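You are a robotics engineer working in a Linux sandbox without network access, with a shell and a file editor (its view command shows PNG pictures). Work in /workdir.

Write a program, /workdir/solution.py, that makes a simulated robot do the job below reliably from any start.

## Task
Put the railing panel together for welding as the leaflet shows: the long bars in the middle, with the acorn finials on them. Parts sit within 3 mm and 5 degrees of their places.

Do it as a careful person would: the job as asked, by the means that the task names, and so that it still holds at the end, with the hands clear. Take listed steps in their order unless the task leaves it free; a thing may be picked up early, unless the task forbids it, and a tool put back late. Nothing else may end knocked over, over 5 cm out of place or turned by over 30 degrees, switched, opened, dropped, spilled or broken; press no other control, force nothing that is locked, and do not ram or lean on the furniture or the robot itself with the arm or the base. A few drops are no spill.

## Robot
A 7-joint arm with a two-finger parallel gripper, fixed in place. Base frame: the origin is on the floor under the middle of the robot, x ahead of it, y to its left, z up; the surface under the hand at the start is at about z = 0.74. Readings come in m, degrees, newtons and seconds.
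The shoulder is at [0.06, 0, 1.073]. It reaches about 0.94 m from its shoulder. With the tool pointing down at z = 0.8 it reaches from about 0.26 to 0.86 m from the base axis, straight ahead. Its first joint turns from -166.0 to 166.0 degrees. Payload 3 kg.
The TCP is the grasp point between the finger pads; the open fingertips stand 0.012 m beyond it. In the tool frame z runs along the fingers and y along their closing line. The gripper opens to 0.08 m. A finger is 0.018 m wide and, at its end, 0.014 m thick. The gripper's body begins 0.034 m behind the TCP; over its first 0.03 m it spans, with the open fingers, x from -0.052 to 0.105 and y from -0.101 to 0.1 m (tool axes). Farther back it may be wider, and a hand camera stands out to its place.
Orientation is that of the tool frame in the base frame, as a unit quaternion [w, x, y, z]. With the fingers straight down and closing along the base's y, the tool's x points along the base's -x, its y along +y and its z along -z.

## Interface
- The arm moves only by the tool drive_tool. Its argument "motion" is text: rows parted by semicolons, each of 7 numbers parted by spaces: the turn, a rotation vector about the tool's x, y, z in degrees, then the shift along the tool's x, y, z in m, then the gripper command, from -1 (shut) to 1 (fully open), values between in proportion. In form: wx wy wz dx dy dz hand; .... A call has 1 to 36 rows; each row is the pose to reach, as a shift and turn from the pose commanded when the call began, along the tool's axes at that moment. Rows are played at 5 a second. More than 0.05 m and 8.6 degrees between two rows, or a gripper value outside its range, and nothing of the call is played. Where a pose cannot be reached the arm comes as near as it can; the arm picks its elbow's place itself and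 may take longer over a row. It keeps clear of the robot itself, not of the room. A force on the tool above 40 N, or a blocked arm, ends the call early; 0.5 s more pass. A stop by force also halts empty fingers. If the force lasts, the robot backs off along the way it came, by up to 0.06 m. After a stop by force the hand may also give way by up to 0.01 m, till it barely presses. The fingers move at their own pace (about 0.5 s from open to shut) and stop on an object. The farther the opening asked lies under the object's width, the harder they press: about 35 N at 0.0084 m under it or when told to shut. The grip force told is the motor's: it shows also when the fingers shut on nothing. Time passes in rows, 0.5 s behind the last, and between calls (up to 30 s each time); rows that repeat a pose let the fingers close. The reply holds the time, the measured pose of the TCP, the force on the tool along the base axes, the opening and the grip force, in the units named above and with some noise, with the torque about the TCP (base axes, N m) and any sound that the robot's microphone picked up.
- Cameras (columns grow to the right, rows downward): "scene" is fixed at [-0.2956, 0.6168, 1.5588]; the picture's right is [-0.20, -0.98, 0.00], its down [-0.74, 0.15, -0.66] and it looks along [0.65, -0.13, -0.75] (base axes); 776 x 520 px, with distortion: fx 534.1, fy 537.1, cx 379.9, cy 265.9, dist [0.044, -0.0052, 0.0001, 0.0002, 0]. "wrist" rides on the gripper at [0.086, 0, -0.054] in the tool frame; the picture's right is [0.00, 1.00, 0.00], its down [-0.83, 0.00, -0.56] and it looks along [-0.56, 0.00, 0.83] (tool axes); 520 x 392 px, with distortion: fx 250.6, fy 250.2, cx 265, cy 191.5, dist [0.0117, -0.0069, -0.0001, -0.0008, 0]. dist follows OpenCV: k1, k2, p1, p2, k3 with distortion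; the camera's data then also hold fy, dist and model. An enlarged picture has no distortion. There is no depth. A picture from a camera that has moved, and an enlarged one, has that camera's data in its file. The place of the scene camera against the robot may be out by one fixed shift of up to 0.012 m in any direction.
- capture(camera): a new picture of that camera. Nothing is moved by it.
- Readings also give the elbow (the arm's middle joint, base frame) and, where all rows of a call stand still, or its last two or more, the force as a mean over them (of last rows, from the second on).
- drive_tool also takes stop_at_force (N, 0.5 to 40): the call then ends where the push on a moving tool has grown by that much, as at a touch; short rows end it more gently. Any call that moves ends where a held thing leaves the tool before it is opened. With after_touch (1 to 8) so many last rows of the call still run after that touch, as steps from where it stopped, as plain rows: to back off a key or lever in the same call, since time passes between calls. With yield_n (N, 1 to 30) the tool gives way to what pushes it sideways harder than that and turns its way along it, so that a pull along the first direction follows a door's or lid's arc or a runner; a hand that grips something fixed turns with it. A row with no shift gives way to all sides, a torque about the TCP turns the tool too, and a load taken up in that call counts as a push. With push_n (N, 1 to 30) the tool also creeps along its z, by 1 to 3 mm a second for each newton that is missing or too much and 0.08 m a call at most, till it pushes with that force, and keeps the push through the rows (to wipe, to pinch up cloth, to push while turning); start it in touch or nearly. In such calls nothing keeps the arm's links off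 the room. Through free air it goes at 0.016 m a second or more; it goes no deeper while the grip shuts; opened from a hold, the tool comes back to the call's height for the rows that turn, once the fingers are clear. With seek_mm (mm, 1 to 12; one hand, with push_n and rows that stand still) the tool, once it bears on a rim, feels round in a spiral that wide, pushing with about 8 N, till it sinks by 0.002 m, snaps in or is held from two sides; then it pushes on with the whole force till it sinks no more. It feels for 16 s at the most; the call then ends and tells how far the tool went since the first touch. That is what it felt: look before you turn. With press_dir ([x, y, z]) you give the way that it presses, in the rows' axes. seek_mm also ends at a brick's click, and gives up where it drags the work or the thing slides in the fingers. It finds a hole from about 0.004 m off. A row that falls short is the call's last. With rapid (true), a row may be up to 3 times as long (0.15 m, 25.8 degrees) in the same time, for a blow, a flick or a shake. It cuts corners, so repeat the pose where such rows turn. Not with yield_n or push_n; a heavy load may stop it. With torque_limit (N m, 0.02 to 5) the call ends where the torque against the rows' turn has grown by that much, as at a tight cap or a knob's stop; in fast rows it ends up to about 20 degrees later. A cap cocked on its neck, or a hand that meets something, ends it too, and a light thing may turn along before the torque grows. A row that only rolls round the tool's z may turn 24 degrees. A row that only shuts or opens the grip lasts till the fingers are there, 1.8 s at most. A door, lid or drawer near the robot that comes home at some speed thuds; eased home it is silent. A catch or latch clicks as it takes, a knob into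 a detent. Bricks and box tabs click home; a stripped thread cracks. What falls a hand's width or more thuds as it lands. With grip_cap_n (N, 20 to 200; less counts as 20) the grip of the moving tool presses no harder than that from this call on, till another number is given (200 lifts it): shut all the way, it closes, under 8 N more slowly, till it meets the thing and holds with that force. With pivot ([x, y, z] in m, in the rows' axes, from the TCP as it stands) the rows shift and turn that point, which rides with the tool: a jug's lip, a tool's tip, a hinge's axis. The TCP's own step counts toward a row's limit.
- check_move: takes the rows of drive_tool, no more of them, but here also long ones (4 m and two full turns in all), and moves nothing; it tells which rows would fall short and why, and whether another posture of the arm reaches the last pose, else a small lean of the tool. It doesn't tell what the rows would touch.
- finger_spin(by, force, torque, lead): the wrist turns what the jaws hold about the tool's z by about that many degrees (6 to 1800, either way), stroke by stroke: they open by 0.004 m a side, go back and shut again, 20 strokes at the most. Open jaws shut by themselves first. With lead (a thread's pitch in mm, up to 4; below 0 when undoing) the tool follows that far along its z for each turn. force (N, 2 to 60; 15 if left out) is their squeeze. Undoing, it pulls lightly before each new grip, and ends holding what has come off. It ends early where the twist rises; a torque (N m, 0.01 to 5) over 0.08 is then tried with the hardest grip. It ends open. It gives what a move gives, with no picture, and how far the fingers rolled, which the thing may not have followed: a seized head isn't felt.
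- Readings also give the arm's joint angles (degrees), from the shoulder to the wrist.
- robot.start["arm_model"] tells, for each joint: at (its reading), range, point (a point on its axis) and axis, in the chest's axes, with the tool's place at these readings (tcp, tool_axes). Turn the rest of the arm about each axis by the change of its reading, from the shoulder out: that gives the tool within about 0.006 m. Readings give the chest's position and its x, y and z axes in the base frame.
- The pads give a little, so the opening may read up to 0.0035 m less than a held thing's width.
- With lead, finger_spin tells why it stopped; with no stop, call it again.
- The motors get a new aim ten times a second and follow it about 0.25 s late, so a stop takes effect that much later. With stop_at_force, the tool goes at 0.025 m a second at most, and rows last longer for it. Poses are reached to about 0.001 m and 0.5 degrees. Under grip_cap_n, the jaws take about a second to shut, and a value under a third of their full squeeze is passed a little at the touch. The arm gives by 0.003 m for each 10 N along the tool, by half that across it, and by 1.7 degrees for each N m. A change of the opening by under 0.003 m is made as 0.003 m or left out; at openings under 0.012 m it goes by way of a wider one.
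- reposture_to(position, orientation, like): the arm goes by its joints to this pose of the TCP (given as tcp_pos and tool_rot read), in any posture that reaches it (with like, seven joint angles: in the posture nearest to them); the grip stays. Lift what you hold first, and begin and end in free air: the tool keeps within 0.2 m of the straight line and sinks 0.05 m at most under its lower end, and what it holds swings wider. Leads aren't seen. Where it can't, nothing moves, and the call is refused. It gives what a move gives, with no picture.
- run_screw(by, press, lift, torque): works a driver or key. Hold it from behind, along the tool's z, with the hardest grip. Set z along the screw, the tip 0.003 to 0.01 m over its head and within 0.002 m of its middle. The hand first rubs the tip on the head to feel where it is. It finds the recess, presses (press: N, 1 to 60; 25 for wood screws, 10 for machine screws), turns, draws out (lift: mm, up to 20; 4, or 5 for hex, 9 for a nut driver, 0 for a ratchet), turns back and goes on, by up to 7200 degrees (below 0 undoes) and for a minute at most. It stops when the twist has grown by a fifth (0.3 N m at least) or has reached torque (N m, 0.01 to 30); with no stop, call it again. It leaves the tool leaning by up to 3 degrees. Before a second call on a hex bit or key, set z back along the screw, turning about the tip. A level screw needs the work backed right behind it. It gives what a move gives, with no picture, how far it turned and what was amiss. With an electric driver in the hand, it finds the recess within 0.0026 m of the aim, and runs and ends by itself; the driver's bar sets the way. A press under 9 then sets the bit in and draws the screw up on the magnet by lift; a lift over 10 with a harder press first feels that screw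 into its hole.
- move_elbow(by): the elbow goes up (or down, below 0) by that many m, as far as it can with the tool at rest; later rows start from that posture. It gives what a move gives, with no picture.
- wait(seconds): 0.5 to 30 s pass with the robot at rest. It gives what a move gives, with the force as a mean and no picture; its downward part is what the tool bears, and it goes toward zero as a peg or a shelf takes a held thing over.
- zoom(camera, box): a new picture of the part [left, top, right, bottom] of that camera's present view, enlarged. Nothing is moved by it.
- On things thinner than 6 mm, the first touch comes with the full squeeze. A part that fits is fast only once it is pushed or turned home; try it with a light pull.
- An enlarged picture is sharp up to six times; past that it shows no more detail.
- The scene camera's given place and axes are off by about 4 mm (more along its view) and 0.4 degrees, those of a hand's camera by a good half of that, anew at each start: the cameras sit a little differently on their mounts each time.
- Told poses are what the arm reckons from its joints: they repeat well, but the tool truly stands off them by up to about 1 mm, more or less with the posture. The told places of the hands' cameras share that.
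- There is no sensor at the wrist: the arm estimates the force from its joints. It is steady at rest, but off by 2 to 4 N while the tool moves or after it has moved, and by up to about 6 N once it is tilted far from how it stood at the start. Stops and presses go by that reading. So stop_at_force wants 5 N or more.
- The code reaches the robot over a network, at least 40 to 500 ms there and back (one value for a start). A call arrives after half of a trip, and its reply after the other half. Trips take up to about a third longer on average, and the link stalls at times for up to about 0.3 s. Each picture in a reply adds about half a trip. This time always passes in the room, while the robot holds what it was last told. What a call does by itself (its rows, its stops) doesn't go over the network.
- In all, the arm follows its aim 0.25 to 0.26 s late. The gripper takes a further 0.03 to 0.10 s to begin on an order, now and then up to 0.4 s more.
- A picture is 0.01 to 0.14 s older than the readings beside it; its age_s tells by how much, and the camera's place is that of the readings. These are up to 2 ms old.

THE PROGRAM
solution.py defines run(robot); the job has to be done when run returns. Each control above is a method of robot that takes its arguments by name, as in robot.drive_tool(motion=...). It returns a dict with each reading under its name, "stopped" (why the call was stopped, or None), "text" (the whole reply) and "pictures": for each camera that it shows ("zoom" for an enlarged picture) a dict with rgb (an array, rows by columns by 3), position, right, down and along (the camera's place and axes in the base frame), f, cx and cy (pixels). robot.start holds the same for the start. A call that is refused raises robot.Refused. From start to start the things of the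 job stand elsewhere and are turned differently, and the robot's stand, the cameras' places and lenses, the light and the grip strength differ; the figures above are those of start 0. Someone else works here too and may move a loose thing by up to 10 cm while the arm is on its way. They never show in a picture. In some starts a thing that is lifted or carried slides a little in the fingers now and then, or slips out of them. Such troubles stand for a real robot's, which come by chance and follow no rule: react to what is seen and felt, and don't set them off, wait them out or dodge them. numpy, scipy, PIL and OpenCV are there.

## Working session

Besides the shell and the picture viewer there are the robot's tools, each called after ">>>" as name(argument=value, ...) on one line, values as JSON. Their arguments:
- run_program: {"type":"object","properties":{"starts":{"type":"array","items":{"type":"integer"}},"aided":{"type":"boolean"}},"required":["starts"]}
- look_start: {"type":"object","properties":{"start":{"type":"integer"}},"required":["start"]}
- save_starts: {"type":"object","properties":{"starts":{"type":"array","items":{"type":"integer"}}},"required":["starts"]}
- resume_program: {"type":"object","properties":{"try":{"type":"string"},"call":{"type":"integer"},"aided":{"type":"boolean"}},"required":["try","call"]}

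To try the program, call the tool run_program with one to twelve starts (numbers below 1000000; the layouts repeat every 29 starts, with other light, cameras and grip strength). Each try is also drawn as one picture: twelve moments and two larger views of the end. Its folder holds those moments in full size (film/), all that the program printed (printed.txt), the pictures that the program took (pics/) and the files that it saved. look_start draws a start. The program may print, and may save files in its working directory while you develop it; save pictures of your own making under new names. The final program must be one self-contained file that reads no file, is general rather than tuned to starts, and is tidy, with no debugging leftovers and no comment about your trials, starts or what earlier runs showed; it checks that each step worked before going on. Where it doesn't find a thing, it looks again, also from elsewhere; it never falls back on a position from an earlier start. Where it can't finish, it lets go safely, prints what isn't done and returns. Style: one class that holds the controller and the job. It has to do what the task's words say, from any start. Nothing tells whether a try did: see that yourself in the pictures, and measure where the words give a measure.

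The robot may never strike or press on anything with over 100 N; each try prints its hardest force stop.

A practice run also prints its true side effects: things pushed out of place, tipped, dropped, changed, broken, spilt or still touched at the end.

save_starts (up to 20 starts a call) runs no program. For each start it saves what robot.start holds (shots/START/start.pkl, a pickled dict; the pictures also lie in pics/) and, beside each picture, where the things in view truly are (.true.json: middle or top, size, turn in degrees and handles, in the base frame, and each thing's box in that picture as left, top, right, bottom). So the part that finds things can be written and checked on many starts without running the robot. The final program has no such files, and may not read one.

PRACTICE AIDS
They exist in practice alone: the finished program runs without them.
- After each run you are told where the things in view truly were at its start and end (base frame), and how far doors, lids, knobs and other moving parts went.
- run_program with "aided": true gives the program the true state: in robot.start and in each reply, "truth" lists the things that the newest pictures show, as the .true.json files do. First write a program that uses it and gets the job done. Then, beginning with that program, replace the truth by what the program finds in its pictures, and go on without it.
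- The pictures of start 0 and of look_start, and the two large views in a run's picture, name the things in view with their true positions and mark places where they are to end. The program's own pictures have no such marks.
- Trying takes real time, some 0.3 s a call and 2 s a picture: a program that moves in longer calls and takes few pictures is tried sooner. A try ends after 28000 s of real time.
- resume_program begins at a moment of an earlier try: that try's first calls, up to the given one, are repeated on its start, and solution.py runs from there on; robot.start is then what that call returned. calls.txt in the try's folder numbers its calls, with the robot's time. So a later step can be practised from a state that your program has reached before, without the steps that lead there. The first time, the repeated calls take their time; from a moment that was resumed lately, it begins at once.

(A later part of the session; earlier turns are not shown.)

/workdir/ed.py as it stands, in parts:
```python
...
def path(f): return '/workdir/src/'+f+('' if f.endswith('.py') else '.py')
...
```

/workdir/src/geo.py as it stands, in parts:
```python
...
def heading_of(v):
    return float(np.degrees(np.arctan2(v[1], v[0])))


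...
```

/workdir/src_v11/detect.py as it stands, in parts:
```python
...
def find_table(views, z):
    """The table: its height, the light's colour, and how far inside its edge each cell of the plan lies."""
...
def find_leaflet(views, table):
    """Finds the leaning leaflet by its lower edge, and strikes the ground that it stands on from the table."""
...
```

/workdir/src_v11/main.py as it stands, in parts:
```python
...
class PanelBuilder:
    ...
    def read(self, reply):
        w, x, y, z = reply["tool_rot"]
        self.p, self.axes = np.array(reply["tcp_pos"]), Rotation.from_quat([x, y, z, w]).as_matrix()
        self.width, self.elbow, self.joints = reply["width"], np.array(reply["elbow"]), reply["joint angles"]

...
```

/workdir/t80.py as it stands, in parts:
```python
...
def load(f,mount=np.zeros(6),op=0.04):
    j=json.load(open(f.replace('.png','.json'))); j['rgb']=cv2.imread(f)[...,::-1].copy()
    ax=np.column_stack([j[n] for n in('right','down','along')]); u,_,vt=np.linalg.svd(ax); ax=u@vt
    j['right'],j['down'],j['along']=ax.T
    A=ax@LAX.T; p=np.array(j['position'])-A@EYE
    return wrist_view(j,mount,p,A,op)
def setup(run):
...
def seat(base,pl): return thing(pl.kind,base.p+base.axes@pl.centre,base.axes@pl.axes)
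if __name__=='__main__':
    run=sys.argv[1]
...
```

>>> run_program(starts=[203,204,212,214,217,220,223,225,256,240])

```text
start 203: the program ran to its end; ended at 1314 s after 602 calls; force stops 0; side effects: none; picture: runs/038_start203/film.png
truly, at the start (base frame, m): railing base middle [0.476, 0.41, 0.758], turned 144.0 degrees; short round bar middle [0.198, 0.629, 0.82], turned -45.0 degrees; spacer sleeve middle [0.432, 0.716, 0.752], turned -168.0 degrees; ball finial middle [0.484, 0.634, 0.763], turned 21.0 degrees; long round bar middle [0.304, 0.735, 0.834], turned -45.0 degrees; spacer sleeve middle [0.277, 0.551, 0.752], turned 169.0 degrees; acorn finial middle [0.275, 0.793, 0.764], turned 149.0 degrees; long round bar middle [0.233, 0.665, 0.834], turned -45.0 degrees; spacer sleeve middle [0.072, 0.576, 0.752], turned 3.0 degrees; acorn finial middle [0.517, 0.681, 0.764], turned -102.0 degrees; short round bar middle [0.269, 0.7, 0.82], turned -45.0 degrees; spacer sleeve middle [0.216, 0.534, 0.752], turned -44.0 degrees; ball finial middle [0.342, 0.63, 0.763], turned -150.0 degrees; drilled rail middle [0.748, 0.391, 0.747], turned 143.0 degrees; drilled rail middle [0.7, 0.191, 0.747], turned 45.0 degrees; tube ring middle [0.647, 0.235, 0.764], turned -82.0 degrees
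truly, at the end (base frame, m): railing base middle [0.476, 0.41, 0.758], turned 144.0 degrees; short round bar middle [0.556, 0.351, 0.824], turned -36.0 degrees; spacer sleeve middle [0.45, 0.429, 0.788], turned 86.0 degrees; ball finial middle [0.396, 0.468, 0.909], turned 15.0 degrees; long round bar middle [0.449, 0.429, 0.838], turned -49.0 degrees; spacer sleeve middle [0.396, 0.468, 0.788], turned 133.0 degrees; acorn finial middle [0.45, 0.429, 0.938], turned 54.0 degrees; long round bar middle [0.503, 0.39, 0.839], turned -51.0 degrees; spacer sleeve middle [0.503, 0.39, 0.788], turned -2.0 degrees; acorn finial middle [0.504, 0.389, 0.938], turned -79.0 degrees; short round bar middle [0.396, 0.468, 0.824], turned -37.0 degrees; spacer sleeve middle [0.556, 0.352, 0.788], turned -170.0 degrees; ball finial middle [0.556, 0.352, 0.909], turned -156.0 degrees; drilled rail middle [0.477, 0.41, 0.872], turned 144.0 degrees; drilled rail middle [0.476, 0.409, 0.808], turned -36.0 degrees; tube ring middle [0.477, 0.408, 0.84], turned -36.0 degrees
Setback: the sleeve slipped out of the fingers.
Setback: the ring slipped out of the fingers.
Setback: the ring slipped out of the fingers.

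start 204: the program ran to its end; ended at 926 s after 474 calls; force stops 0; side effects: none; picture: runs/038_start204/film.png
truly, at the start (base frame, m): railing base middle [0.456, 0.342, 0.758], turned -180.0 degrees; short round bar middle [0.198, 0.559, 0.82], turned -45.0 degrees; spacer sleeve middle [0.285, 0.503, 0.752], turned -130.0 degrees; ball finial middle [0.433, 0.678, 0.763], turned -44.0 degrees; long round bar middle [0.304, 0.665, 0.834], turned -45.0 degrees; spacer sleeve middle [0.426, 0.59, 0.752], turned 13.0 degrees; acorn finial middle [0.627, 0.459, 0.764], turned -5.0 degrees; long round bar middle [0.233, 0.594, 0.834], turned -45.0 degrees; spacer sleeve middle [0.264, 0.429, 0.752], turned 12.0 degrees; acorn finial middle [0.485, 0.616, 0.764], turned 27.0 degrees; short round bar middle [0.269, 0.629, 0.82], turned -45.0 degrees; spacer sleeve middle [0.183, 0.441, 0.752], turned -163.0 degrees; ball finial middle [0.317, 0.814, 0.763], turned 160.0 degrees; drilled rail middle [0.642, 0.184, 0.747], turned -124.0 degrees; drilled rail middle [0.835, 0.221, 0.747], turned -152.0 degrees; tube ring middle [0.579, 0.026, 0.764], turned -52.0 degrees
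truly, at the end (base frame, m): railing base middle [0.456, 0.342, 0.758], turned -180.0 degrees; short round bar middle [0.357, 0.341, 0.824], turned -88.0 degrees; spacer sleeve middle [0.489, 0.343, 0.788], turned -35.0 degrees; ball finial middle [0.357, 0.341, 0.909], turned -44.0 degrees; long round bar middle [0.49, 0.342, 0.839], turned -43.0 degrees; spacer sleeve middle [0.555, 0.342, 0.788], turned -76.0 degrees; acorn finial middle [0.491, 0.342, 0.938], turned -35.0 degrees; long round bar middle [0.423, 0.341, 0.838], turned -45.0 degrees; spacer sleeve middle [0.357, 0.341, 0.788], turned 101.0 degrees; acorn finial middle [0.424, 0.341, 0.938], turned 27.0 degrees; short round bar middle [0.555, 0.342, 0.824], turned -86.0 degrees; spacer sleeve middle [0.424, 0.341, 0.788], turned 166.0 degrees; ball finial middle [0.555, 0.343, 0.909], turned -95.0 degrees; drilled rail middle [0.456, 0.341, 0.808], turned -179.0 degrees; drilled rail middle [0.457, 0.342, 0.872], turned -180.0 degrees; tube ring middle [0.522, 0.342, 0.84], turned -180.0 degrees

start 212: the program ran to its end; ended at 1003 s after 488 calls; force stops 0; side effects: none; picture: runs/038_start212/film.png
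truly, at the start (base frame, m): railing base middle [0.496, -0.129, 0.758], turned -160.0 degrees; short round bar middle [0.485, 0.255, 0.82], turned -90.0 degrees; spacer sleeve middle [0.634, 0.192, 0.752], turned 179.0 degrees; ball finial middle [0.55, 0.296, 0.763], turned -61.0 degrees; long round bar middle [0.635, 0.255, 0.834], turned -90.0 degrees; spacer sleeve middle [0.55, 0.141, 0.752], turned -29.0 degrees; acorn finial middle [0.692, 0.113, 0.764], turned -15.0 degrees; long round bar middle [0.535, 0.255, 0.834], turned -90.0 degrees; spacer sleeve middle [0.387, 0.091, 0.752], turned 147.0 degrees; acorn finial middle [0.563, 0.065, 0.764], turned -110.0 degrees; short round bar middle [0.585, 0.255, 0.82], turned -90.0 degrees; spacer sleeve middle [0.419, 0.157, 0.752], turned 116.0 degrees; ball finial middle [0.748, 0.164, 0.763], turned 30.0 degrees; drilled rail middle [0.597, -0.318, 0.747], turned 180.0 degrees; drilled rail middle [0.456, -0.412, 0.747], turned 2.0 degrees; tube ring middle [0.665, -0.637, 0.764], turned 53.0 degrees
truly, at the end (base frame, m): railing base middle [0.496, -0.129, 0.758], turned -160.0 degrees; short round bar middle [0.589, -0.095, 0.824], turned -115.0 degrees; spacer sleeve middle [0.402, -0.162, 0.788], turned 123.0 degrees; ball finial middle [0.589, -0.095, 0.909], turned -86.0 degrees; long round bar middle [0.465, -0.14, 0.838], turned -85.0 degrees; spacer sleeve middle [0.589, -0.095, 0.788], turned -129.0 degrees; acorn finial middle [0.465, -0.14, 0.938], turned -10.0 degrees; long round bar middle [0.527, -0.118, 0.838], turned -129.0 degrees; spacer sleeve middle [0.528, -0.118, 0.788], turned 60.0 degrees; acorn finial middle [0.528, -0.117, 0.938], turned -89.0 degrees; short round bar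 middle [0.402, -0.162, 0.824], turned -115.0 degrees; spacer sleeve middle [0.465, -0.14, 0.788], turned 16.0 degrees; ball finial middle [0.402, -0.162, 0.909], turned 35.0 degrees; drilled rail middle [0.495, -0.128, 0.808], turned -160.0 degrees; drilled rail middle [0.495, -0.128, 0.872], turned 20.0 degrees; tube ring middle [0.557, -0.106, 0.84], turned -161.0 degrees

start 214: the program ran to its end; ended at 1349 s after 620 calls; force stops 0; side effects: none; picture: runs/038_start214/film.png
truly, at the start (base frame, m): railing base middle [0.535, -0.057, 0.758], turned -90.0 degrees; short round bar middle [0.485, 0.305, 0.82], turned -90.0 degrees; spacer sleeve middle [0.744, 0.1, 0.752], turned -139.0 degrees; ball finial middle [0.607, 0.269, 0.763], turned -90.0 degrees; long round bar middle [0.635, 0.305, 0.834], turned -90.0 degrees; spacer sleeve middle [0.572, 0.158, 0.752], turned 94.0 degrees; acorn finial middle [0.722, -0.021, 0.764], turned -122.0 degrees; long round bar middle [0.535, 0.305, 0.834], turned -90.0 degrees; spacer sleeve middle [0.36, -0.043, 0.752], turned -15.0 degrees; acorn finial middle [0.649, 0.065, 0.764], turned -40.0 degrees; short round bar middle [0.585, 0.305, 0.82], turned -90.0 degrees; spacer sleeve middle [0.421, -0.024, 0.752], turned 164.0 degrees; ball finial middle [0.707, 0.186, 0.763], turned 160.0 degrees; drilled rail middle [0.557, -0.296, 0.747], turned -3.0 degrees; drilled rail middle [0.478, -0.4, 0.747], turned -177.0 degrees; tube ring middle [0.36, -0.487, 0.764], turned 119.0 degrees
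truly, at the end (base frame, m): railing base middle [0.535, -0.057, 0.758], turned -90.0 degrees; short round bar middle [0.536, -0.156, 0.825], turned -135.0 degrees; spacer sleeve middle [0.537, -0.156, 0.788], turned 57.0 degrees; ball finial middle [0.535, 0.041, 0.909], turned -90.0 degrees; long round bar middle [0.535, -0.024, 0.839], turned -122.0 degrees; spacer sleeve middle [0.536, -0.09, 0.788], turned 108.0 degrees; acorn finial middle [0.535, -0.025, 0.938], turned 166.0 degrees; long round bar middle [0.536, -0.09, 0.839], turned -134.0 degrees; spacer sleeve middle [0.535, -0.023, 0.788], turned 60.0 degrees; acorn finial middle [0.536, -0.091, 0.938], turned -100.0 degrees; short round bar middle [0.535, 0.042, 0.824], turned -134.0 degrees; spacer sleeve middle [0.535, 0.042, 0.788], turned 89.0 degrees; ball finial middle [0.536, -0.156, 0.909], turned 160.0 degrees; drilled rail middle [0.536, -0.056, 0.808], turned -90.0 degrees; drilled rail middle [0.536, -0.058, 0.872], turned -90.0 degrees; tube ring middle [0.536, -0.124, 0.84], turned 90.0 degrees
Setback: something new lies next to the rail.
Setback: something new lies next to the rail.
Setback: the acorn finial is not where it was.

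start 217: the program ran to its end; ended at 956 s after 500 calls; force stops 0; side effects: none; picture: runs/038_start217/film.png
truly, at the start (base frame, m): railing base middle [0.441, -0.142, 0.758], turned 34.0 degrees; short round bar middle [0.435, 0.355, 0.82], turned -90.0 degrees; spacer sleeve middle [0.354, 0.238, 0.752], turned 147.0 degrees; ball finial middle [0.555, 0.151, 0.763], turned 171.0 degrees; long round bar middle [0.585, 0.355, 0.834], turned -90.0 degrees; spacer sleeve middle [0.371, 0.401, 0.752], turned -138.0 degrees; acorn finial middle [0.431, 0.212, 0.764], turned 101.0 degrees; long round bar middle [0.485, 0.355, 0.834], turned -90.0 degrees; spacer sleeve middle [0.496, 0.098, 0.752], turned -9.0 degrees; acorn finial middle [0.633, 0.015, 0.764], turned 3.0 degrees; short round bar middle [0.535, 0.355, 0.82], turned -90.0 degrees; spacer sleeve middle [0.332, 0.328, 0.752], turned -178.0 degrees; ball finial middle [0.639, -0.065, 0.763], turned -176.0 degrees; drilled rail middle [0.682, -0.241, 0.747], turned -93.0 degrees; drilled rail middle [0.414, -0.314, 0.747], turned 175.0 degrees; tube ring middle [0.585, -0.509, 0.764], turned 10.0 degrees
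truly, at the end (base frame, m): railing base middle [0.441, -0.142, 0.758], turned 34.0 degrees; short round bar middle [0.359, -0.198, 0.824], turned -24.0 degrees; spacer sleeve middle [0.468, -0.124, 0.788], turned 17.0 degrees; ball finial middle [0.523, -0.087, 0.909], turned -154.0 degrees; long round bar middle [0.468, -0.124, 0.838], turned -131.0 degrees; spacer sleeve middle [0.414, -0.161, 0.788], turned 77.0 degrees; acorn finial middle [0.469, -0.124, 0.938], turned 91.0 degrees; long round bar middle [0.414, -0.161, 0.838], turned -146.0 degrees; spacer sleeve middle [0.523, -0.086, 0.788], turned 26.0 degrees; acorn finial middle [0.414, -0.161, 0.938], turned 8.0 degrees; short round bar middle [0.523, -0.086, 0.824], turned -101.0 degrees; spacer sleeve middle [0.359, -0.199, 0.788], turned -23.0 degrees; ball finial middle [0.359, -0.199, 0.909], turned -156.0 degrees; drilled rail middle [0.44, -0.143, 0.808], turned -146.0 degrees; drilled rail middle [0.441, -0.143, 0.872], turned -146.0 degrees; tube ring middle [0.386, -0.178, 0.84], turned 35.0 degrees

start 220: the program ran to its end; ended at 948 s after 499 calls; force stops 0; side effects: none; picture: runs/038_start220/film.png
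truly, at the start (base frame, m): railing base middle [0.509, 0.435, 0.758], turned 154.0 degrees; short round bar middle [0.127, 0.629, 0.82], turned -45.0 degrees; spacer sleeve middle [0.088, 0.558, 0.752], turned -60.0 degrees; ball finial middle [0.068, 0.681, 0.763], turned 132.0 degrees; long round bar middle [0.233, 0.735, 0.834], turned -45.0 degrees; spacer sleeve middle [0.21, 0.55, 0.752], turned -65.0 degrees; acorn finial middle [0.17, 0.787, 0.764], turned -62.0 degrees; long round bar middle [0.163, 0.665, 0.834], turned -45.0 degrees; spacer sleeve middle [0.317, 0.687, 0.752], turned 127.0 degrees; acorn finial middle [0.474, 0.705, 0.764], turned 57.0 degrees; short round bar middle [0.198, 0.7, 0.82], turned -45.0 degrees; spacer sleeve middle [0.271, 0.344, 0.752], turned 90.0 degrees; ball finial middle [0.385, 0.745, 0.763], turned -100.0 degrees; drilled rail middle [0.439, 0.26, 0.747], turned 133.0 degrees; drilled rail middle [0.624, 0.21, 0.747], turned 44.0 degrees; tube ring middle [0.732, 0.366, 0.764], turned -142.0 degrees
truly, at the end (base frame, m): railing base middle [0.509, 0.435, 0.758], turned 154.0 degrees; short round bar middle [0.598, 0.392, 0.824], turned -25.0 degrees; spacer sleeve middle [0.598, 0.393, 0.788], turned 80.0 degrees; ball finial middle [0.597, 0.392, 0.909], turned 137.0 degrees; long round bar middle [0.478, 0.45, 0.839], turned -40.0 degrees; spacer sleeve middle [0.479, 0.449, 0.788], turned -15.0 degrees; acorn finial middle [0.538, 0.421, 0.938], turned -73.0 degrees; long round bar middle [0.538, 0.421, 0.839], turned -40.0 degrees; spacer sleeve middle [0.419, 0.478, 0.788], turned -2.0 degrees; acorn finial middle [0.477, 0.45, 0.938], turned 16.0 degrees; short round bar middle [0.419, 0.478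, 0.824], turned -25.0 degrees; spacer sleeve middle [0.539, 0.421, 0.788], turned 79.0 degrees; ball finial middle [0.419, 0.478, 0.909], turned -141.0 degrees; drilled rail middle [0.507, 0.435, 0.872], turned 155.0 degrees; drilled rail middle [0.508, 0.436, 0.808], turned -26.0 degrees; tube ring middle [0.568, 0.407, 0.84], turned 154.0 degrees
Setback: the rail slipped out of the fingers.

start 223: the program ran to its end; ended at 823 s after 464 calls; force stops 0; side effects: none; picture: runs/038_start223/film.png
truly, at the start (base frame, m): railing base middle [0.529, -0.079, 0.758], turned -25.0 degrees; short round bar middle [0.435, 0.355, 0.82], turned -90.0 degrees; spacer sleeve middle [0.588, 0.073, 0.752], turned -176.0 degrees; ball finial middle [0.753, 0.289, 0.763], turned -135.0 degrees; long round bar middle [0.585, 0.355, 0.834], turned -90.0 degrees; spacer sleeve middle [0.354, 0.183, 0.752], turned -98.0 degrees; acorn finial middle [0.611, 0.219, 0.764], turned 156.0 degrees; long round bar middle [0.485, 0.355, 0.834], turned -90.0 degrees; spacer sleeve middle [0.48, 0.183, 0.752], turned 173.0 degrees; acorn finial middle [0.772, 0.222, 0.764], turned -109.0 degrees; short round bar middle [0.535, 0.355, 0.82], turned -90.0 degrees; spacer sleeve middle [0.336, -0.013, 0.752], turned -69.0 degrees; ball finial middle [0.674, 0.1, 0.763], turned -7.0 degrees; drilled rail middle [0.539, -0.537, 0.747], turned 10.0 degrees; drilled rail middle [0.642, -0.297, 0.747], turned 179.0 degrees; tube ring middle [0.318, -0.419, 0.764], turned -142.0 degrees
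truly, at the end (base frame, m): railing base middle [0.529, -0.079, 0.758], turned -25.0 degrees; short round bar middle [0.618, -0.121, 0.824], turned -161.0 degrees; spacer sleeve middle [0.617, -0.121, 0.788], turned 112.0 degrees; ball finial middle [0.439, -0.036, 0.909], turned -130.0 degrees; long round bar middle [0.499, -0.065, 0.838], turned -130.0 degrees; spacer sleeve middle [0.558, -0.093, 0.788], turned -64.0 degrees; acorn finial middle [0.559, -0.093, 0.938], turned 161.0 degrees; long round bar middle [0.558, -0.093, 0.838], turned -130.0 degrees; spacer sleeve middle [0.499, -0.065, 0.788], turned -152.0 degrees; acorn finial middle [0.499, -0.065, 0.938], turned -104.0 degrees; short round bar middle [0.439, -0.037, 0.824], turned -160.0 degrees; spacer sleeve middle [0.439, -0.037, 0.788], turned -64.0 degrees; ball finial middle [0.618, -0.121, 0.909], turned -2.0 degrees; drilled rail middle [0.529, -0.08, 0.808], turned -25.0 degrees; drilled rail middle [0.528, -0.078, 0.872], turned 155.0 degrees; tube ring middle [0.529, -0.08, 0.84], turned -25.0 degrees

start 225: the program ran to its end; ended at 1154 s after 609 calls; force stops 0; side effects: none; picture: runs/038_start225/film.png
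truly, at the start (base frame, m): railing base middle [0.426, 0.425, 0.758], turned -42.0 degrees; short round bar middle [0.092, 0.665, 0.82], turned -45.0 degrees; spacer sleeve middle [0.369, 0.637, 0.752], turned 75.0 degrees; ball finial middle [0.578, 0.506, 0.763], turned -137.0 degrees; long round bar middle [0.198, 0.771, 0.834], turned -45.0 degrees; spacer sleeve middle [0.455, 0.642, 0.752], turned -23.0 degrees; acorn finial middle [0.643, 0.409, 0.764], turned -167.0 degrees; long round bar middle [0.127, 0.7, 0.834], turned -45.0 degrees; spacer sleeve middle [0.057, 0.755, 0.752], turned 100.0 degrees; acorn finial middle [0.312, 0.61, 0.764], turned 19.0 degrees; short round bar middle [0.162, 0.735, 0.82], turned -45.0 degrees; spacer sleeve middle [0.041, 0.568, 0.752], turned -86.0 degrees; ball finial middle [0.303, 0.7, 0.763], turned -82.0 degrees; drilled rail middle [0.56, 0.069, 0.747], turned -67.0 degrees; drilled rail middle [0.307, 0.322, 0.747], turned -47.0 degrees; tube ring middle [0.781, 0.391, 0.764], turned -47.0 degrees
truly, at the end (base frame, m): railing base middle [0.427, 0.425, 0.758], turned -42.0 degrees; short round bar middle [0.5, 0.359, 0.824], turned -42.0 degrees; spacer sleeve middle [0.5, 0.36, 0.788], turned 63.0 degrees; ball finial middle [0.353, 0.492, 0.909], turned -118.0 degrees; long round bar middle [0.403, 0.447, 0.839], turned -44.0 degrees; spacer sleeve middle [0.353, 0.492, 0.788], turned -66.0 degrees; acorn finial middle [0.403, 0.447, 0.938], turned -118.0 degrees; long round bar middle [0.451, 0.403, 0.838], turned -42.0 degrees; spacer sleeve middle [0.403, 0.447, 0.788], turned -42.0 degrees; acorn finial middle [0.452, 0.404, 0.938], turned 23.0 degrees; short round bar middle [0.353, 0.491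, 0.825], turned 63.0 degrees; spacer sleeve middle [0.451, 0.403, 0.788], turned 157.0 degrees; ball finial middle [0.501, 0.359, 0.909], turned -126.0 degrees; drilled rail middle [0.428, 0.425, 0.872], turned -42.0 degrees; drilled rail middle [0.427, 0.426, 0.808], turned -42.0 degrees; tube ring middle [0.379, 0.468, 0.84], turned 138.0 degrees
Setback: the short bar slipped out of the fingers.
Setback: the short bar slipped out of the fingers.

start 256: the program ran to its end; ended at 2496 s after 1001 calls; force stops 0; side effects: none; picture: runs/038_start256/film.png
truly, at the start (base frame, m): railing base middle [0.445, -0.019, 0.758], turned -152.0 degrees; short round bar middle [0.435, 0.305, 0.82], turned -90.0 degrees; spacer sleeve middle [0.641, 0.212, 0.752], turned 66.0 degrees; ball finial middle [0.732, 0.247, 0.763], turned -126.0 degrees; long round bar middle [0.585, 0.305, 0.834], turned -90.0 degrees; spacer sleeve middle [0.457, 0.138, 0.752], turned -8.0 degrees; acorn finial middle [0.64, 0.097, 0.764], turned 55.0 degrees; long round bar middle [0.485, 0.305, 0.834], turned -90.0 degrees; spacer sleeve middle [0.53, 0.193, 0.752], turned -180.0 degrees; acorn finial middle [0.675, 0.02, 0.764], turned -60.0 degrees; short round bar middle [0.535, 0.305, 0.82], turned -90.0 degrees; spacer sleeve middle [0.373, 0.327, 0.752], turned 162.0 degrees; ball finial middle [0.634, -0.09, 0.763], turned 129.0 degrees; drilled rail middle [0.488, -0.216, 0.747], turned -2.0 degrees; drilled rail middle [0.488, -0.306, 0.747], turned 173.0 degrees; tube ring middle [0.664, -0.264, 0.764], turned 122.0 degrees
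truly, at the end (base frame, m): railing base middle [0.445, -0.019, 0.758], turned -152.0 degrees; short round bar middle [0.533, 0.027, 0.824], turned -107.0 degrees; spacer sleeve middle [0.533, 0.027, 0.788], turned -72.0 degrees; ball finial middle [0.732, 0.247, 0.763], turned -126.0 degrees; long round bar middle [0.474, -0.004, 0.838], turned -121.0 degrees; spacer sleeve middle [0.475, -0.003, 0.788], turned -101.0 degrees; acorn finial middle [0.64, 0.097, 0.764], turned 55.0 degrees; long round bar middle [0.416, -0.035, 0.838], turned -120.0 degrees; spacer sleeve middle [0.415, -0.035, 0.788], turned 148.0 degrees; acorn finial middle [0.723, 0.154, 0.764], turned -77.0 degrees; short round bar middle [0.357, -0.065, 0.824], turned -93.0 degrees; spacer sleeve middle [0.358, -0.065, 0.788], turned -81.0 degrees; ball finial middle [0.634, -0.09, 0.763], turned 129.0 degrees; drilled rail middle [0.488, -0.216, 0.747], turned -2.0 degrees; drilled rail middle [0.444, -0.02, 0.808], turned -153.0 degrees; tube ring middle [0.695, -0.238, 0.75], turned 112.0 degrees
Setback: the sleeve slipped out of the fingers.
Setback: the sleeve slipped out of the fingers.
Setback: the arm was stopped on its way.
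Setback: the rail slipped out of the fingers.
Setback: the hand has no room to set the rail in.
Setback: the ring slipped out of the fingers.
Setback: the ring slipped out of the fingers.
Setback: the hand cannot get at the sleeve.
Setback: no sleeve is to be seen.
Setback: no sleeve is to be seen.
Setback: the hand cannot get at the sleeve.
Setback: no sleeve is to be seen.
Setback: no sleeve is to be seen.
Setback: no sleeve is to be seen.
Setback: no sleeve is to be seen.
Setback: no sleeve is to be seen.
Not done: sleeve, sleeve, sleeve, ring, ring, rail, ball finial, ball finial, acorn finial, acorn finial

start 240: the program ran to its end; ended at 1674 s after 880 calls; force stops 0; side effects: none; picture: runs/038_start240/film.png
truly, at the start (base frame, m): railing base middle [0.623, 0.328, 0.758], turned 54.0 degrees; short round bar middle [0.269, 0.559, 0.82], turned -45.0 degrees; spacer sleeve middle [0.381, 0.344, 0.752], turned -137.0 degrees; ball finial middle [0.561, 0.467, 0.763], turned -86.0 degrees; long round bar middle [0.375, 0.665, 0.834], turned -45.0 degrees; spacer sleeve middle [0.316, 0.718, 0.752], turned 74.0 degrees; acorn finial middle [0.438, 0.415, 0.764], turned -137.0 degrees; long round bar middle [0.304, 0.594, 0.834], turned -45.0 degrees; spacer sleeve middle [0.395, 0.482, 0.752], turned -147.0 degrees; acorn finial middle [0.585, 0.541, 0.764], turned 67.0 degrees; short round bar middle [0.339, 0.629, 0.82], turned -45.0 degrees; spacer sleeve middle [0.439, 0.309, 0.752], turned -103.0 degrees; ball finial middle [0.462, 0.721, 0.763], turned -99.0 degrees; drilled rail middle [0.738, 0.234, 0.747], turned 44.0 degrees; drilled rail middle [0.783, 0.091, 0.747], turned 54.0 degrees; tube ring middle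 [0.826, -0.1, 0.764], turned -172.0 degrees
truly, at the end (base frame, m): railing base middle [0.623, 0.328, 0.758], turned 54.0 degrees; short round bar middle [0.681, 0.409, 0.824], turned -37.0 degrees; spacer sleeve middle [0.566, 0.248, 0.788], turned -143.0 degrees; ball finial middle [0.566, 0.248, 0.909], turned -92.0 degrees; long round bar middle [0.643, 0.355, 0.838], turned -48.0 degrees; spacer sleeve middle [0.643, 0.356, 0.788], turned 54.0 degrees; acorn finial middle [0.604, 0.302, 0.938], turned -142.0 degrees; long round bar middle [0.604, 0.302, 0.838], turned -51.0 degrees; spacer sleeve middle [0.604, 0.302, 0.788], turned 133.0 degrees; acorn finial middle [0.642, 0.355, 0.938], turned 123.0 degrees; short round bar middle [0.566, 0.248, 0.824], turned -36.0 degrees; spacer sleeve middle [0.681, 0.408, 0.788], turned -37.0 degrees; ball finial middle [0.681, 0.408, 0.909], turned -89.0 degrees; drilled rail middle [0.623, 0.329, 0.872], turned 54.0 degrees; drilled rail middle [0.624, 0.329, 0.808], turned 54.0 degrees; tube ring middle [0.585, 0.274, 0.84], turned -125.0 degrees
Setback: the rail slipped out of the fingers.
Setback: the rail has been shifted.
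Setback: the sleeve slipped out of the fingers.
Setback: the rail slipped out of the fingers.
Setback: the ring slipped out of the fingers.
Setback: the ring slipped out of the fingers.
Setback: the acorn finial slipped out of the fingers.
```

```bash
cd /workdir; ls runs/038_start256/; tail -n +1 runs/038_start256/calls.txt | grep -n -i "left the tool\|stop\|thud" | cut -c1-200 | head -20; ls runs/038_start256/pics | wc -l; sed -n 1,5p runs/038_start256/calls.txt | cut -c1-200; sed -n 296,354p src/detect.py
```

```text
calls.txt
film
film.png
pics
printed.txt
solution.py
802
1 4.4 s drive_tool
2 4.5 s zoom
3 7.4 s drive_tool
4 7.5 s zoom
5 10.3 s drive_tool
def identify(seed, views, table, known, kinds):
    """The part, standing, lying or leaning, that best explains the pictures near a seed over a face; and its merit."""
    others, ground = neighbours(seed, known, 0.15), seed - SEED_HEIGHT * UP
    clear = [telling(view, table, known) for view in views]

    def tried(body, heading):
        body, match = slide(moved(body, body.p + ground, swung(heading) @ body.axes), views, others, FLAT, 0.014)
        return body, 0.0 if clashes(body, others, 0.005) else match * overlap(body, views, table, clear)

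    def rated(body, share):
        if (filled(body, views, table, others)[1] > 0.4) != (body.shape.tone == "brass") or clashes(body, others):
            return body, 0.0
        return body, (share + slide(body, views, others, FLAT, 0.0005)[1] + overlap(body, views, table, clear)) / 3

    guesses = best_of([tried(standing(kind, 0), 0) for kind in kinds], 3)
    results = [rated(*settle(body, views, others, 0.003)) for body, _ in guesses]
    if best_of(results)[0][1] < 0.72:
        for kind in (kind for kind in kinds if "bar" not in kind):
            headings = range(0, 360 if "finial" in kind else 180, 15)
            guesses += best_of([tried(lying(kind, 0), heading) for heading in headings], 2)
        results += [rated(*settle(body, views, others, 0.003)) for body, _ in best_of(guesses[len(results):], 4)]
    if best_of(results)[0][1] < 0.62 and best_of(guesses)[0][1] > 0.15:
        for body, _ in best_of(guesses, 3):
            body, share = fit_freely(body, views, others)
            results.append(rated(body, share - 0.2))
    return best_of(results)[0]


def ledges(bodies):
    """Places just over the upper faces of blocks, where a fallen part could lie."""
    places = []
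    for body in bodies:
        for solid in body.shape.solids if body.kind in ("base", "rack", "tray", "rail") else ():
            counts = np.maximum(np.round(solid.half[:2] / 0.008), 1)
            for x, y in itertools.product(*((2 * np.arange(count) + 1) / count - 1 for count in counts)):
                places.append(body.p + body.axes @ (solid.centre + solid.half * [x, y, 1]) + SEED_HEIGHT * UP)
    return places


def taken(p, bodies):
    return any(distance(body, p) < 0.008 for body in bodies)


def places_near(p, radius, places):
    return [q for q in places if np.linalg.norm((q - p)[:2]) < radius]


def strange_places(views, table, known, image=covered, height=SEED_HEIGHT):
    """Places where something unknown reaches up to a height: the middles of flat rings, then the clearest first."""
    field = 2 * np.maximum(plan(views, table, known, [image(view, table) for view in views], table.z + height), 0)
    rows, columns = CELL * np.mgrid[-10:11, -10:11]
    wall = np.exp(-((np.hypot(rows, columns) - 0.0228) / 0.002) ** 2)
    sector = np.floor(np.arctan2(rows, columns) / np.pi * 4) % 8
    arcs = np.sort([cv2.filter2D(field, -1, wall * (sector == k) * 8 / wall.sum()) for k in range(8)], axis=0)
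    lumps, places = cv2.GaussianBlur(field, (0, 0), 0.007 / CELL), []
    for score, least in ((arcs[2:5].mean(axis=0) - 2 * lumps, 0.15), (lumps, 0.2)):
        peaks = np.flatnonzero((score > least) & (score == cv2.dilate(score, np.ones((9, 9)))))
        places += [cell_place(index, table.z + SEED_HEIGHT) for index in peaks[np.argsort(-score.ravel()[peaks])]]
    return [p for p in places if radius_of(p) < 0.93 and not taken(p, known)]
```

View /workdir/runs/038_start256/film.png

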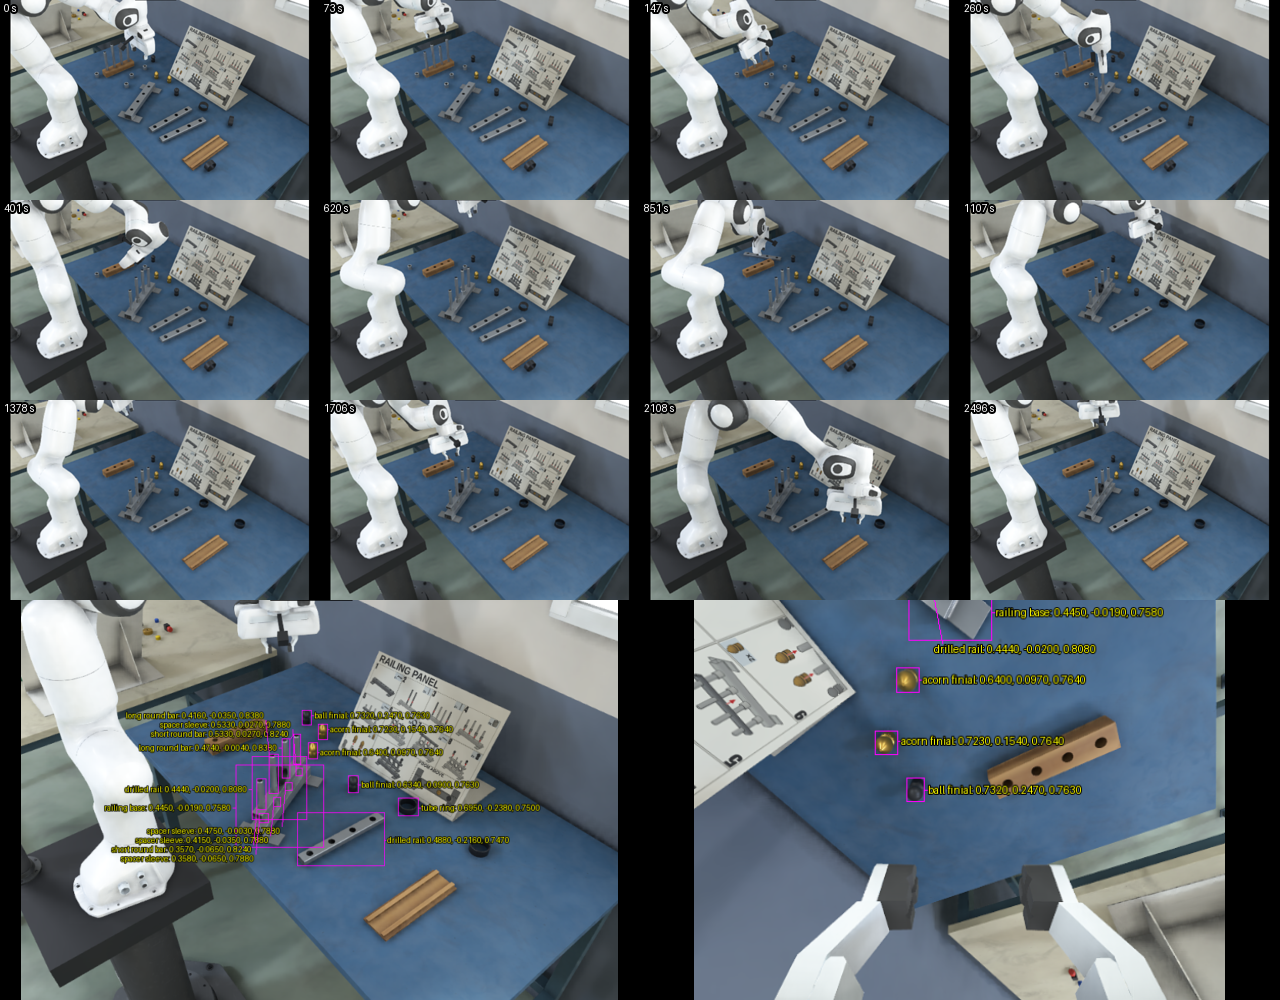

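```bash
cd /workdir; python3 - <<'E'
import glob,os,json,cv2,numpy as np
calls=[l.split() for l in open('runs/038_start256/calls.txt')]
zs=[(int(c[0]),float(c[1])) for c in calls if c[3]=='zoom']
fs=sorted(glob.glob('runs/038_start256/pics/*_zoom.png'),key=lambda f:int(os.path.basename(f).split('_')[0]))
print(len(zs),len(fs))
ims=[]
for (n,t),f in zip(zs,fs):
    j=json.load(open(f.replace('.png','.json')))
    if 1060<t<1420 and j['f']>300:
        im=cv2.resize(cv2.imread(f),(312,235));cv2.putText(im,'%s %.0fs'%(os.path.basename(f)[:4],t),(4,14),0,.5,(0,255,255),1);ims.append(im)
print(len(ims));ims=ims[:42]
while len(ims)%6: ims.append(ims[0]*0)
cv2.imwrite('v/t95.png',np.vstack([np.hstack(ims[i:i+6]) for i in range(0,len(ims),6)]))
E
```

```text
399 399
32
```

View /workdir/v/t95.png

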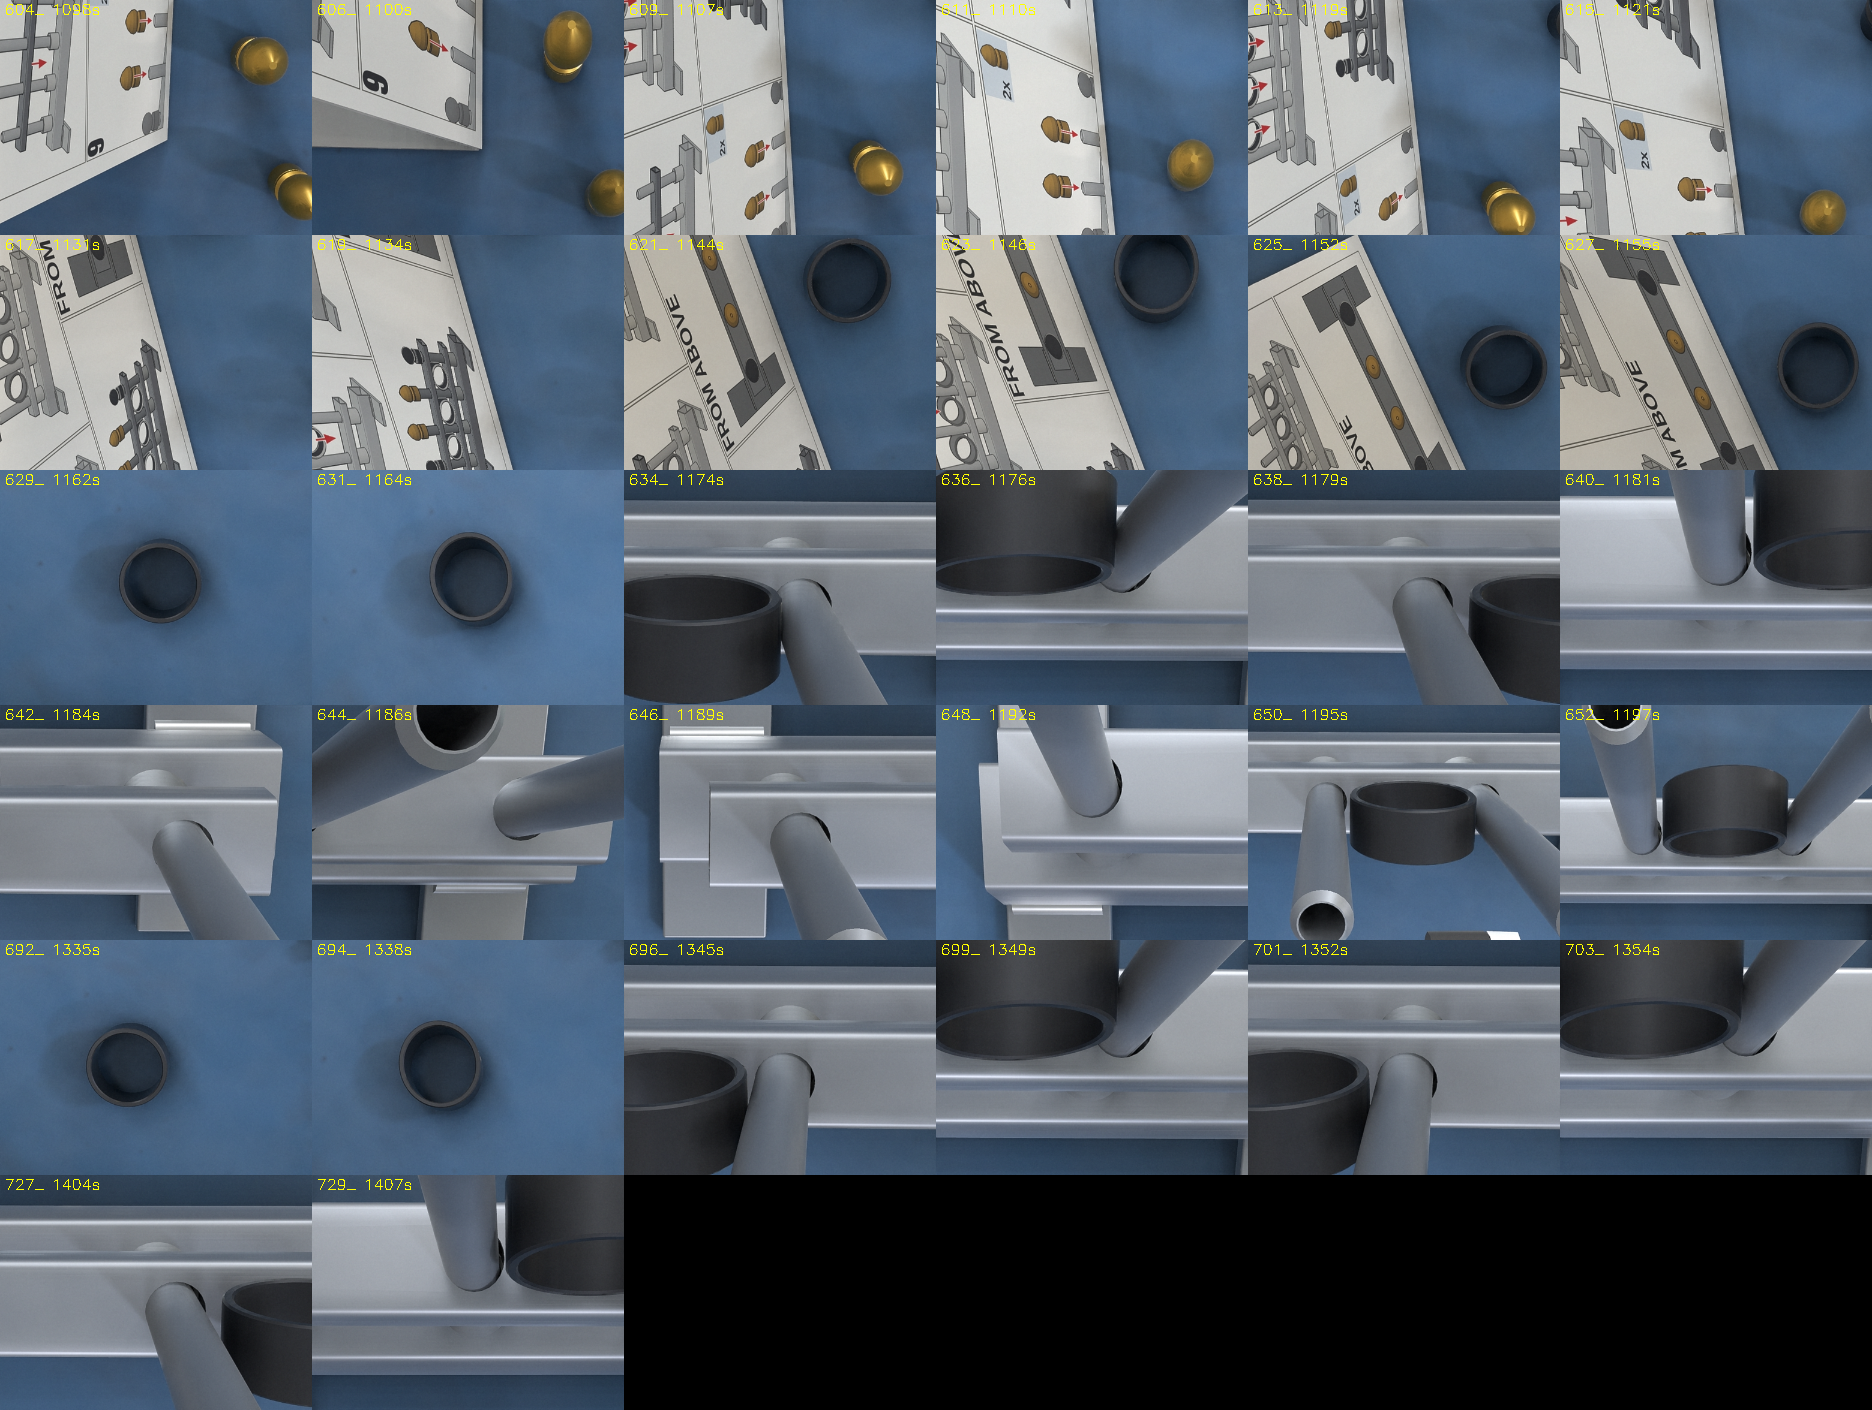

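```bash
cd /workdir; grep -n "def find_leaflet" -A34 src/detect.py | cut -d- -f2-; grep -n "def find_table" -A30 src/detect.py | cut -d- -f2-; cat > t96.py <<'E'
import sys,glob,json,os
exec(open('t80.py').read().replace('final_a','final_b').split("if __name__")[0])
np.set_printoptions(precision=1,suppress=True,linewidth=200)
run=sys.argv[1]
fs,mount,base,share=setup(run)
calls=[l.split() for l in open(f'runs/{run}/calls.txt')]
T=[float(c[1]) for c in calls if c[3]=='zoom']
J=[json.load(open(f.replace('.png','.json'))) for f in fs]
groups=[];cur=[]
for f,j,t in zip(fs,J,T):
    if j['f']<J[0]['f']*1.02 and abs(j['position'][2]-J[0]['position'][2])<0.012 and abs(j['along'][2]-J[0]['along'][2])<0.02: cur.append((f,t))
    else:
        if len(cur)>3: groups.append(cur)
        cur=[]
import pickle;pickle.dump((groups,mount,base.p,base.axes),open('v/g_'+run+'.pkl','wb'))
for g in groups[:int(sys.argv[2])]:
    views=[load(f,mount,op=0.05) for f,_ in g]
    table=find_table(views,base.p[2]);L=find_leaflet(views,table)
    print(g[0][1],len(g),[(b.p*1e3,round(heading_of(b.axes[:,0]),1),b.axes[:,2].round(2).tolist()) for b in L],flush=True)
E
time python3 t96.py 038_start256 10
```

```text
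82:def find_leaflet(views, table):
    """Finds the leaning leaflet by its lower edge, and strikes the ground that it stands on from the table."""
    front = thing("front", UP * table.z, shape=plain_shape([box([-0.21, -0.03, 0], [0.21, 0.03, 0.1])]))
    field = plan(views, table, (), [covered(view, table) for view in views], table.z + 0.002)
    bare = cv2.morphologyEx((field < 0).astype(np.uint8), cv2.MORPH_OPEN, np.ones((5, 5)))
    field[CELL * cv2.distanceTransform(1 - bare, cv2.DIST_L2, 5) > 0.065] = 0
    front, match = match_footprint(field, front)
    if match < 0.45:
        return []
    axes = front.axes if front.axes[:, 1] @ (front.p - SHOULDER) > 0 else front.axes @ swung(180)
    leaflet = thing("leaflet", front.p - 0.03 * axes[:, 1], axes @ turn([-LEAFLET_LEAN, 0, 0]))
    leaflet = slide(leaflet, views, (), FLAT, 0.03)[0]
    for window in (0.012, 0.004):
        leaflet = fit(leaflet, views, (), [(d, 0.02) for d in FLAT], [(UP, 5)], window)[0]
    rows, columns = CELL * np.indices((CELLS, CELLS))
    offsets = np.dstack([columns, rows]) + CORNER - leaflet.p[:2]
    along, behind = offsets @ leaflet.axes[:2, 0], offsets @ unit(leaflet.axes[:2, 2])
    table.inset = np.minimum(table.inset, np.maximum(np.maximum(np.abs(along) - 0.21, -behind), 0)).astype(np.float32)
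    for view in views:
        view.fields.pop("table")
    return [leaflet]


def table_inset(table, points):
    """How far inside the table's edge points lie."""
    cells = np.clip(np.round((points[..., :2] - CORNER) / CELL).astype(int), 0, CELLS - 1)
    return table.inset[cells[..., 1], cells[..., 0]]


def telling(view, table, known):
    """The pixels that would show the bare table if there were nothing on it but the known things."""
    if "table" not in view.fields:
        rows, columns = np.indices(view.usable.shape)
        rays = np.dstack([columns - view.centre[0], rows - view.centre[1], np.full(rows.shape, view.f)]) @ view.axes.T
        ground = view.eye + rays * ((table.z - view.eye[2]) / np.minimum(rays[..., 2:], -1e-3))
69:def find_table(views, z):
    """The table: its height, the light's colour, and how far inside its edge each cell of the plan lies."""
    table = Record(z=z, white=white_of(views))
    votes = sum(from_above(view, (0.5 - covered(view, table)) * view.usable, z) for view in views)
    labels = ndimage.label(cv2.morphologyEx((votes > 0.2).astype(np.uint8), cv2.MORPH_OPEN, np.ones((13, 13))))[0]
    sizes = np.bincount(labels.ravel())
    sizes[0] = 0
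    hull = cv2.convexHull(cv2.findNonZero((sizes[labels] > 0.25 * sizes.max()).astype(np.uint8)))
    top = cv2.fillConvexPoly(np.zeros((CELLS, CELLS), np.uint8), hull, 1)
    table.inset = CELL * cv2.distanceTransform(top, cv2.DIST_L2, 5)
    return table


def find_leaflet(views, table):
    """Finds the leaning leaflet by its lower edge, and strikes the ground that it stands on from the table."""
    front = thing("front", UP * table.z, shape=plain_shape([box([-0.21, -0.03, 0], [0.21, 0.03, 0.1])]))
    field = plan(views, table, (), [covered(view, table) for view in views], table.z + 0.002)
    bare = cv2.morphologyEx((field < 0).astype(np.uint8), cv2.MORPH_OPEN, np.ones((5, 5)))
    field[CELL * cv2.distanceTransform(1 - bare, cv2.DIST_L2, 5) > 0.065] = 0
    front, match = match_footprint(field, front)
    if match < 0.45:
        return []
    axes = front.axes if front.axes[:, 1] @ (front.p - SHOULDER) > 0 else front.axes @ swung(180)
    leaflet = thing("leaflet", front.p - 0.03 * axes[:, 1], axes @ turn([-LEAFLET_LEAN, 0, 0]))
    leaflet = slide(leaflet, views, (), FLAT, 0.03)[0]
    for window in (0.012, 0.004):
        leaflet = fit(leaflet, views, (), [(d, 0.02) for d in FLAT], [(UP, 5)], window)[0]
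    rows, columns = CELL * np.indices((CELLS, CELLS))
    offsets = np.dstack([columns, rows]) + CORNER - leaflet.p[:2]
    along, behind = offsets @ leaflet.axes[:2, 0], offsets @ unit(leaflet.axes[:2, 2])
    table.inset = np.minimum(table.inset, np.maximum(np.maximum(np.abs(along) - 0.21, -behind), 0)).astype(np.float32)
4.5 8 [(array([ 735.5, -135. ,  739.8]), -85.9, [0.45, 0.03, 0.89])]
451.2 8 [(array([ 734.1, -134.8,  739.8]), -86.0, [0.45, 0.03, 0.89])]
521.6 7 [(array([ 735.1, -134.3,  739.8]), -86.0, [0.45, 0.03, 0.89])]
602.2 8 [(array([ 733.6, -134.5,  739.8]), -85.9, [0.45, 0.03, 0.89])]
758.6 8 [(array([ 735.4, -134.3,  739.8]), -85.8, [0.45, 0.03, 0.89])]
854.8 8 [(array([ 734. , -134.9,  739.8]), -86.0, [0.45, 0.03, 0.89])]
995.7 7 [(array([ 734.7, -134.1,  739.8]), -86.0, [0.45, 0.03, 0.89])]
1055.9 8 [(array([ 733.6, -134.4,  739.8]), -85.9, [0.45, 0.03, 0.89])]
1290.3 8 [(array([ 735.3, -134.3,  739.8]), -85.8, [0.45, 0.03, 0.89])]
1360.6 8 [(array([ 734.2, -134.9,  739.8]), -86.0, [0.45, 0.03, 0.89])]
real	0m20.290s
user	0m21.205s
sys	0m0.443s
```

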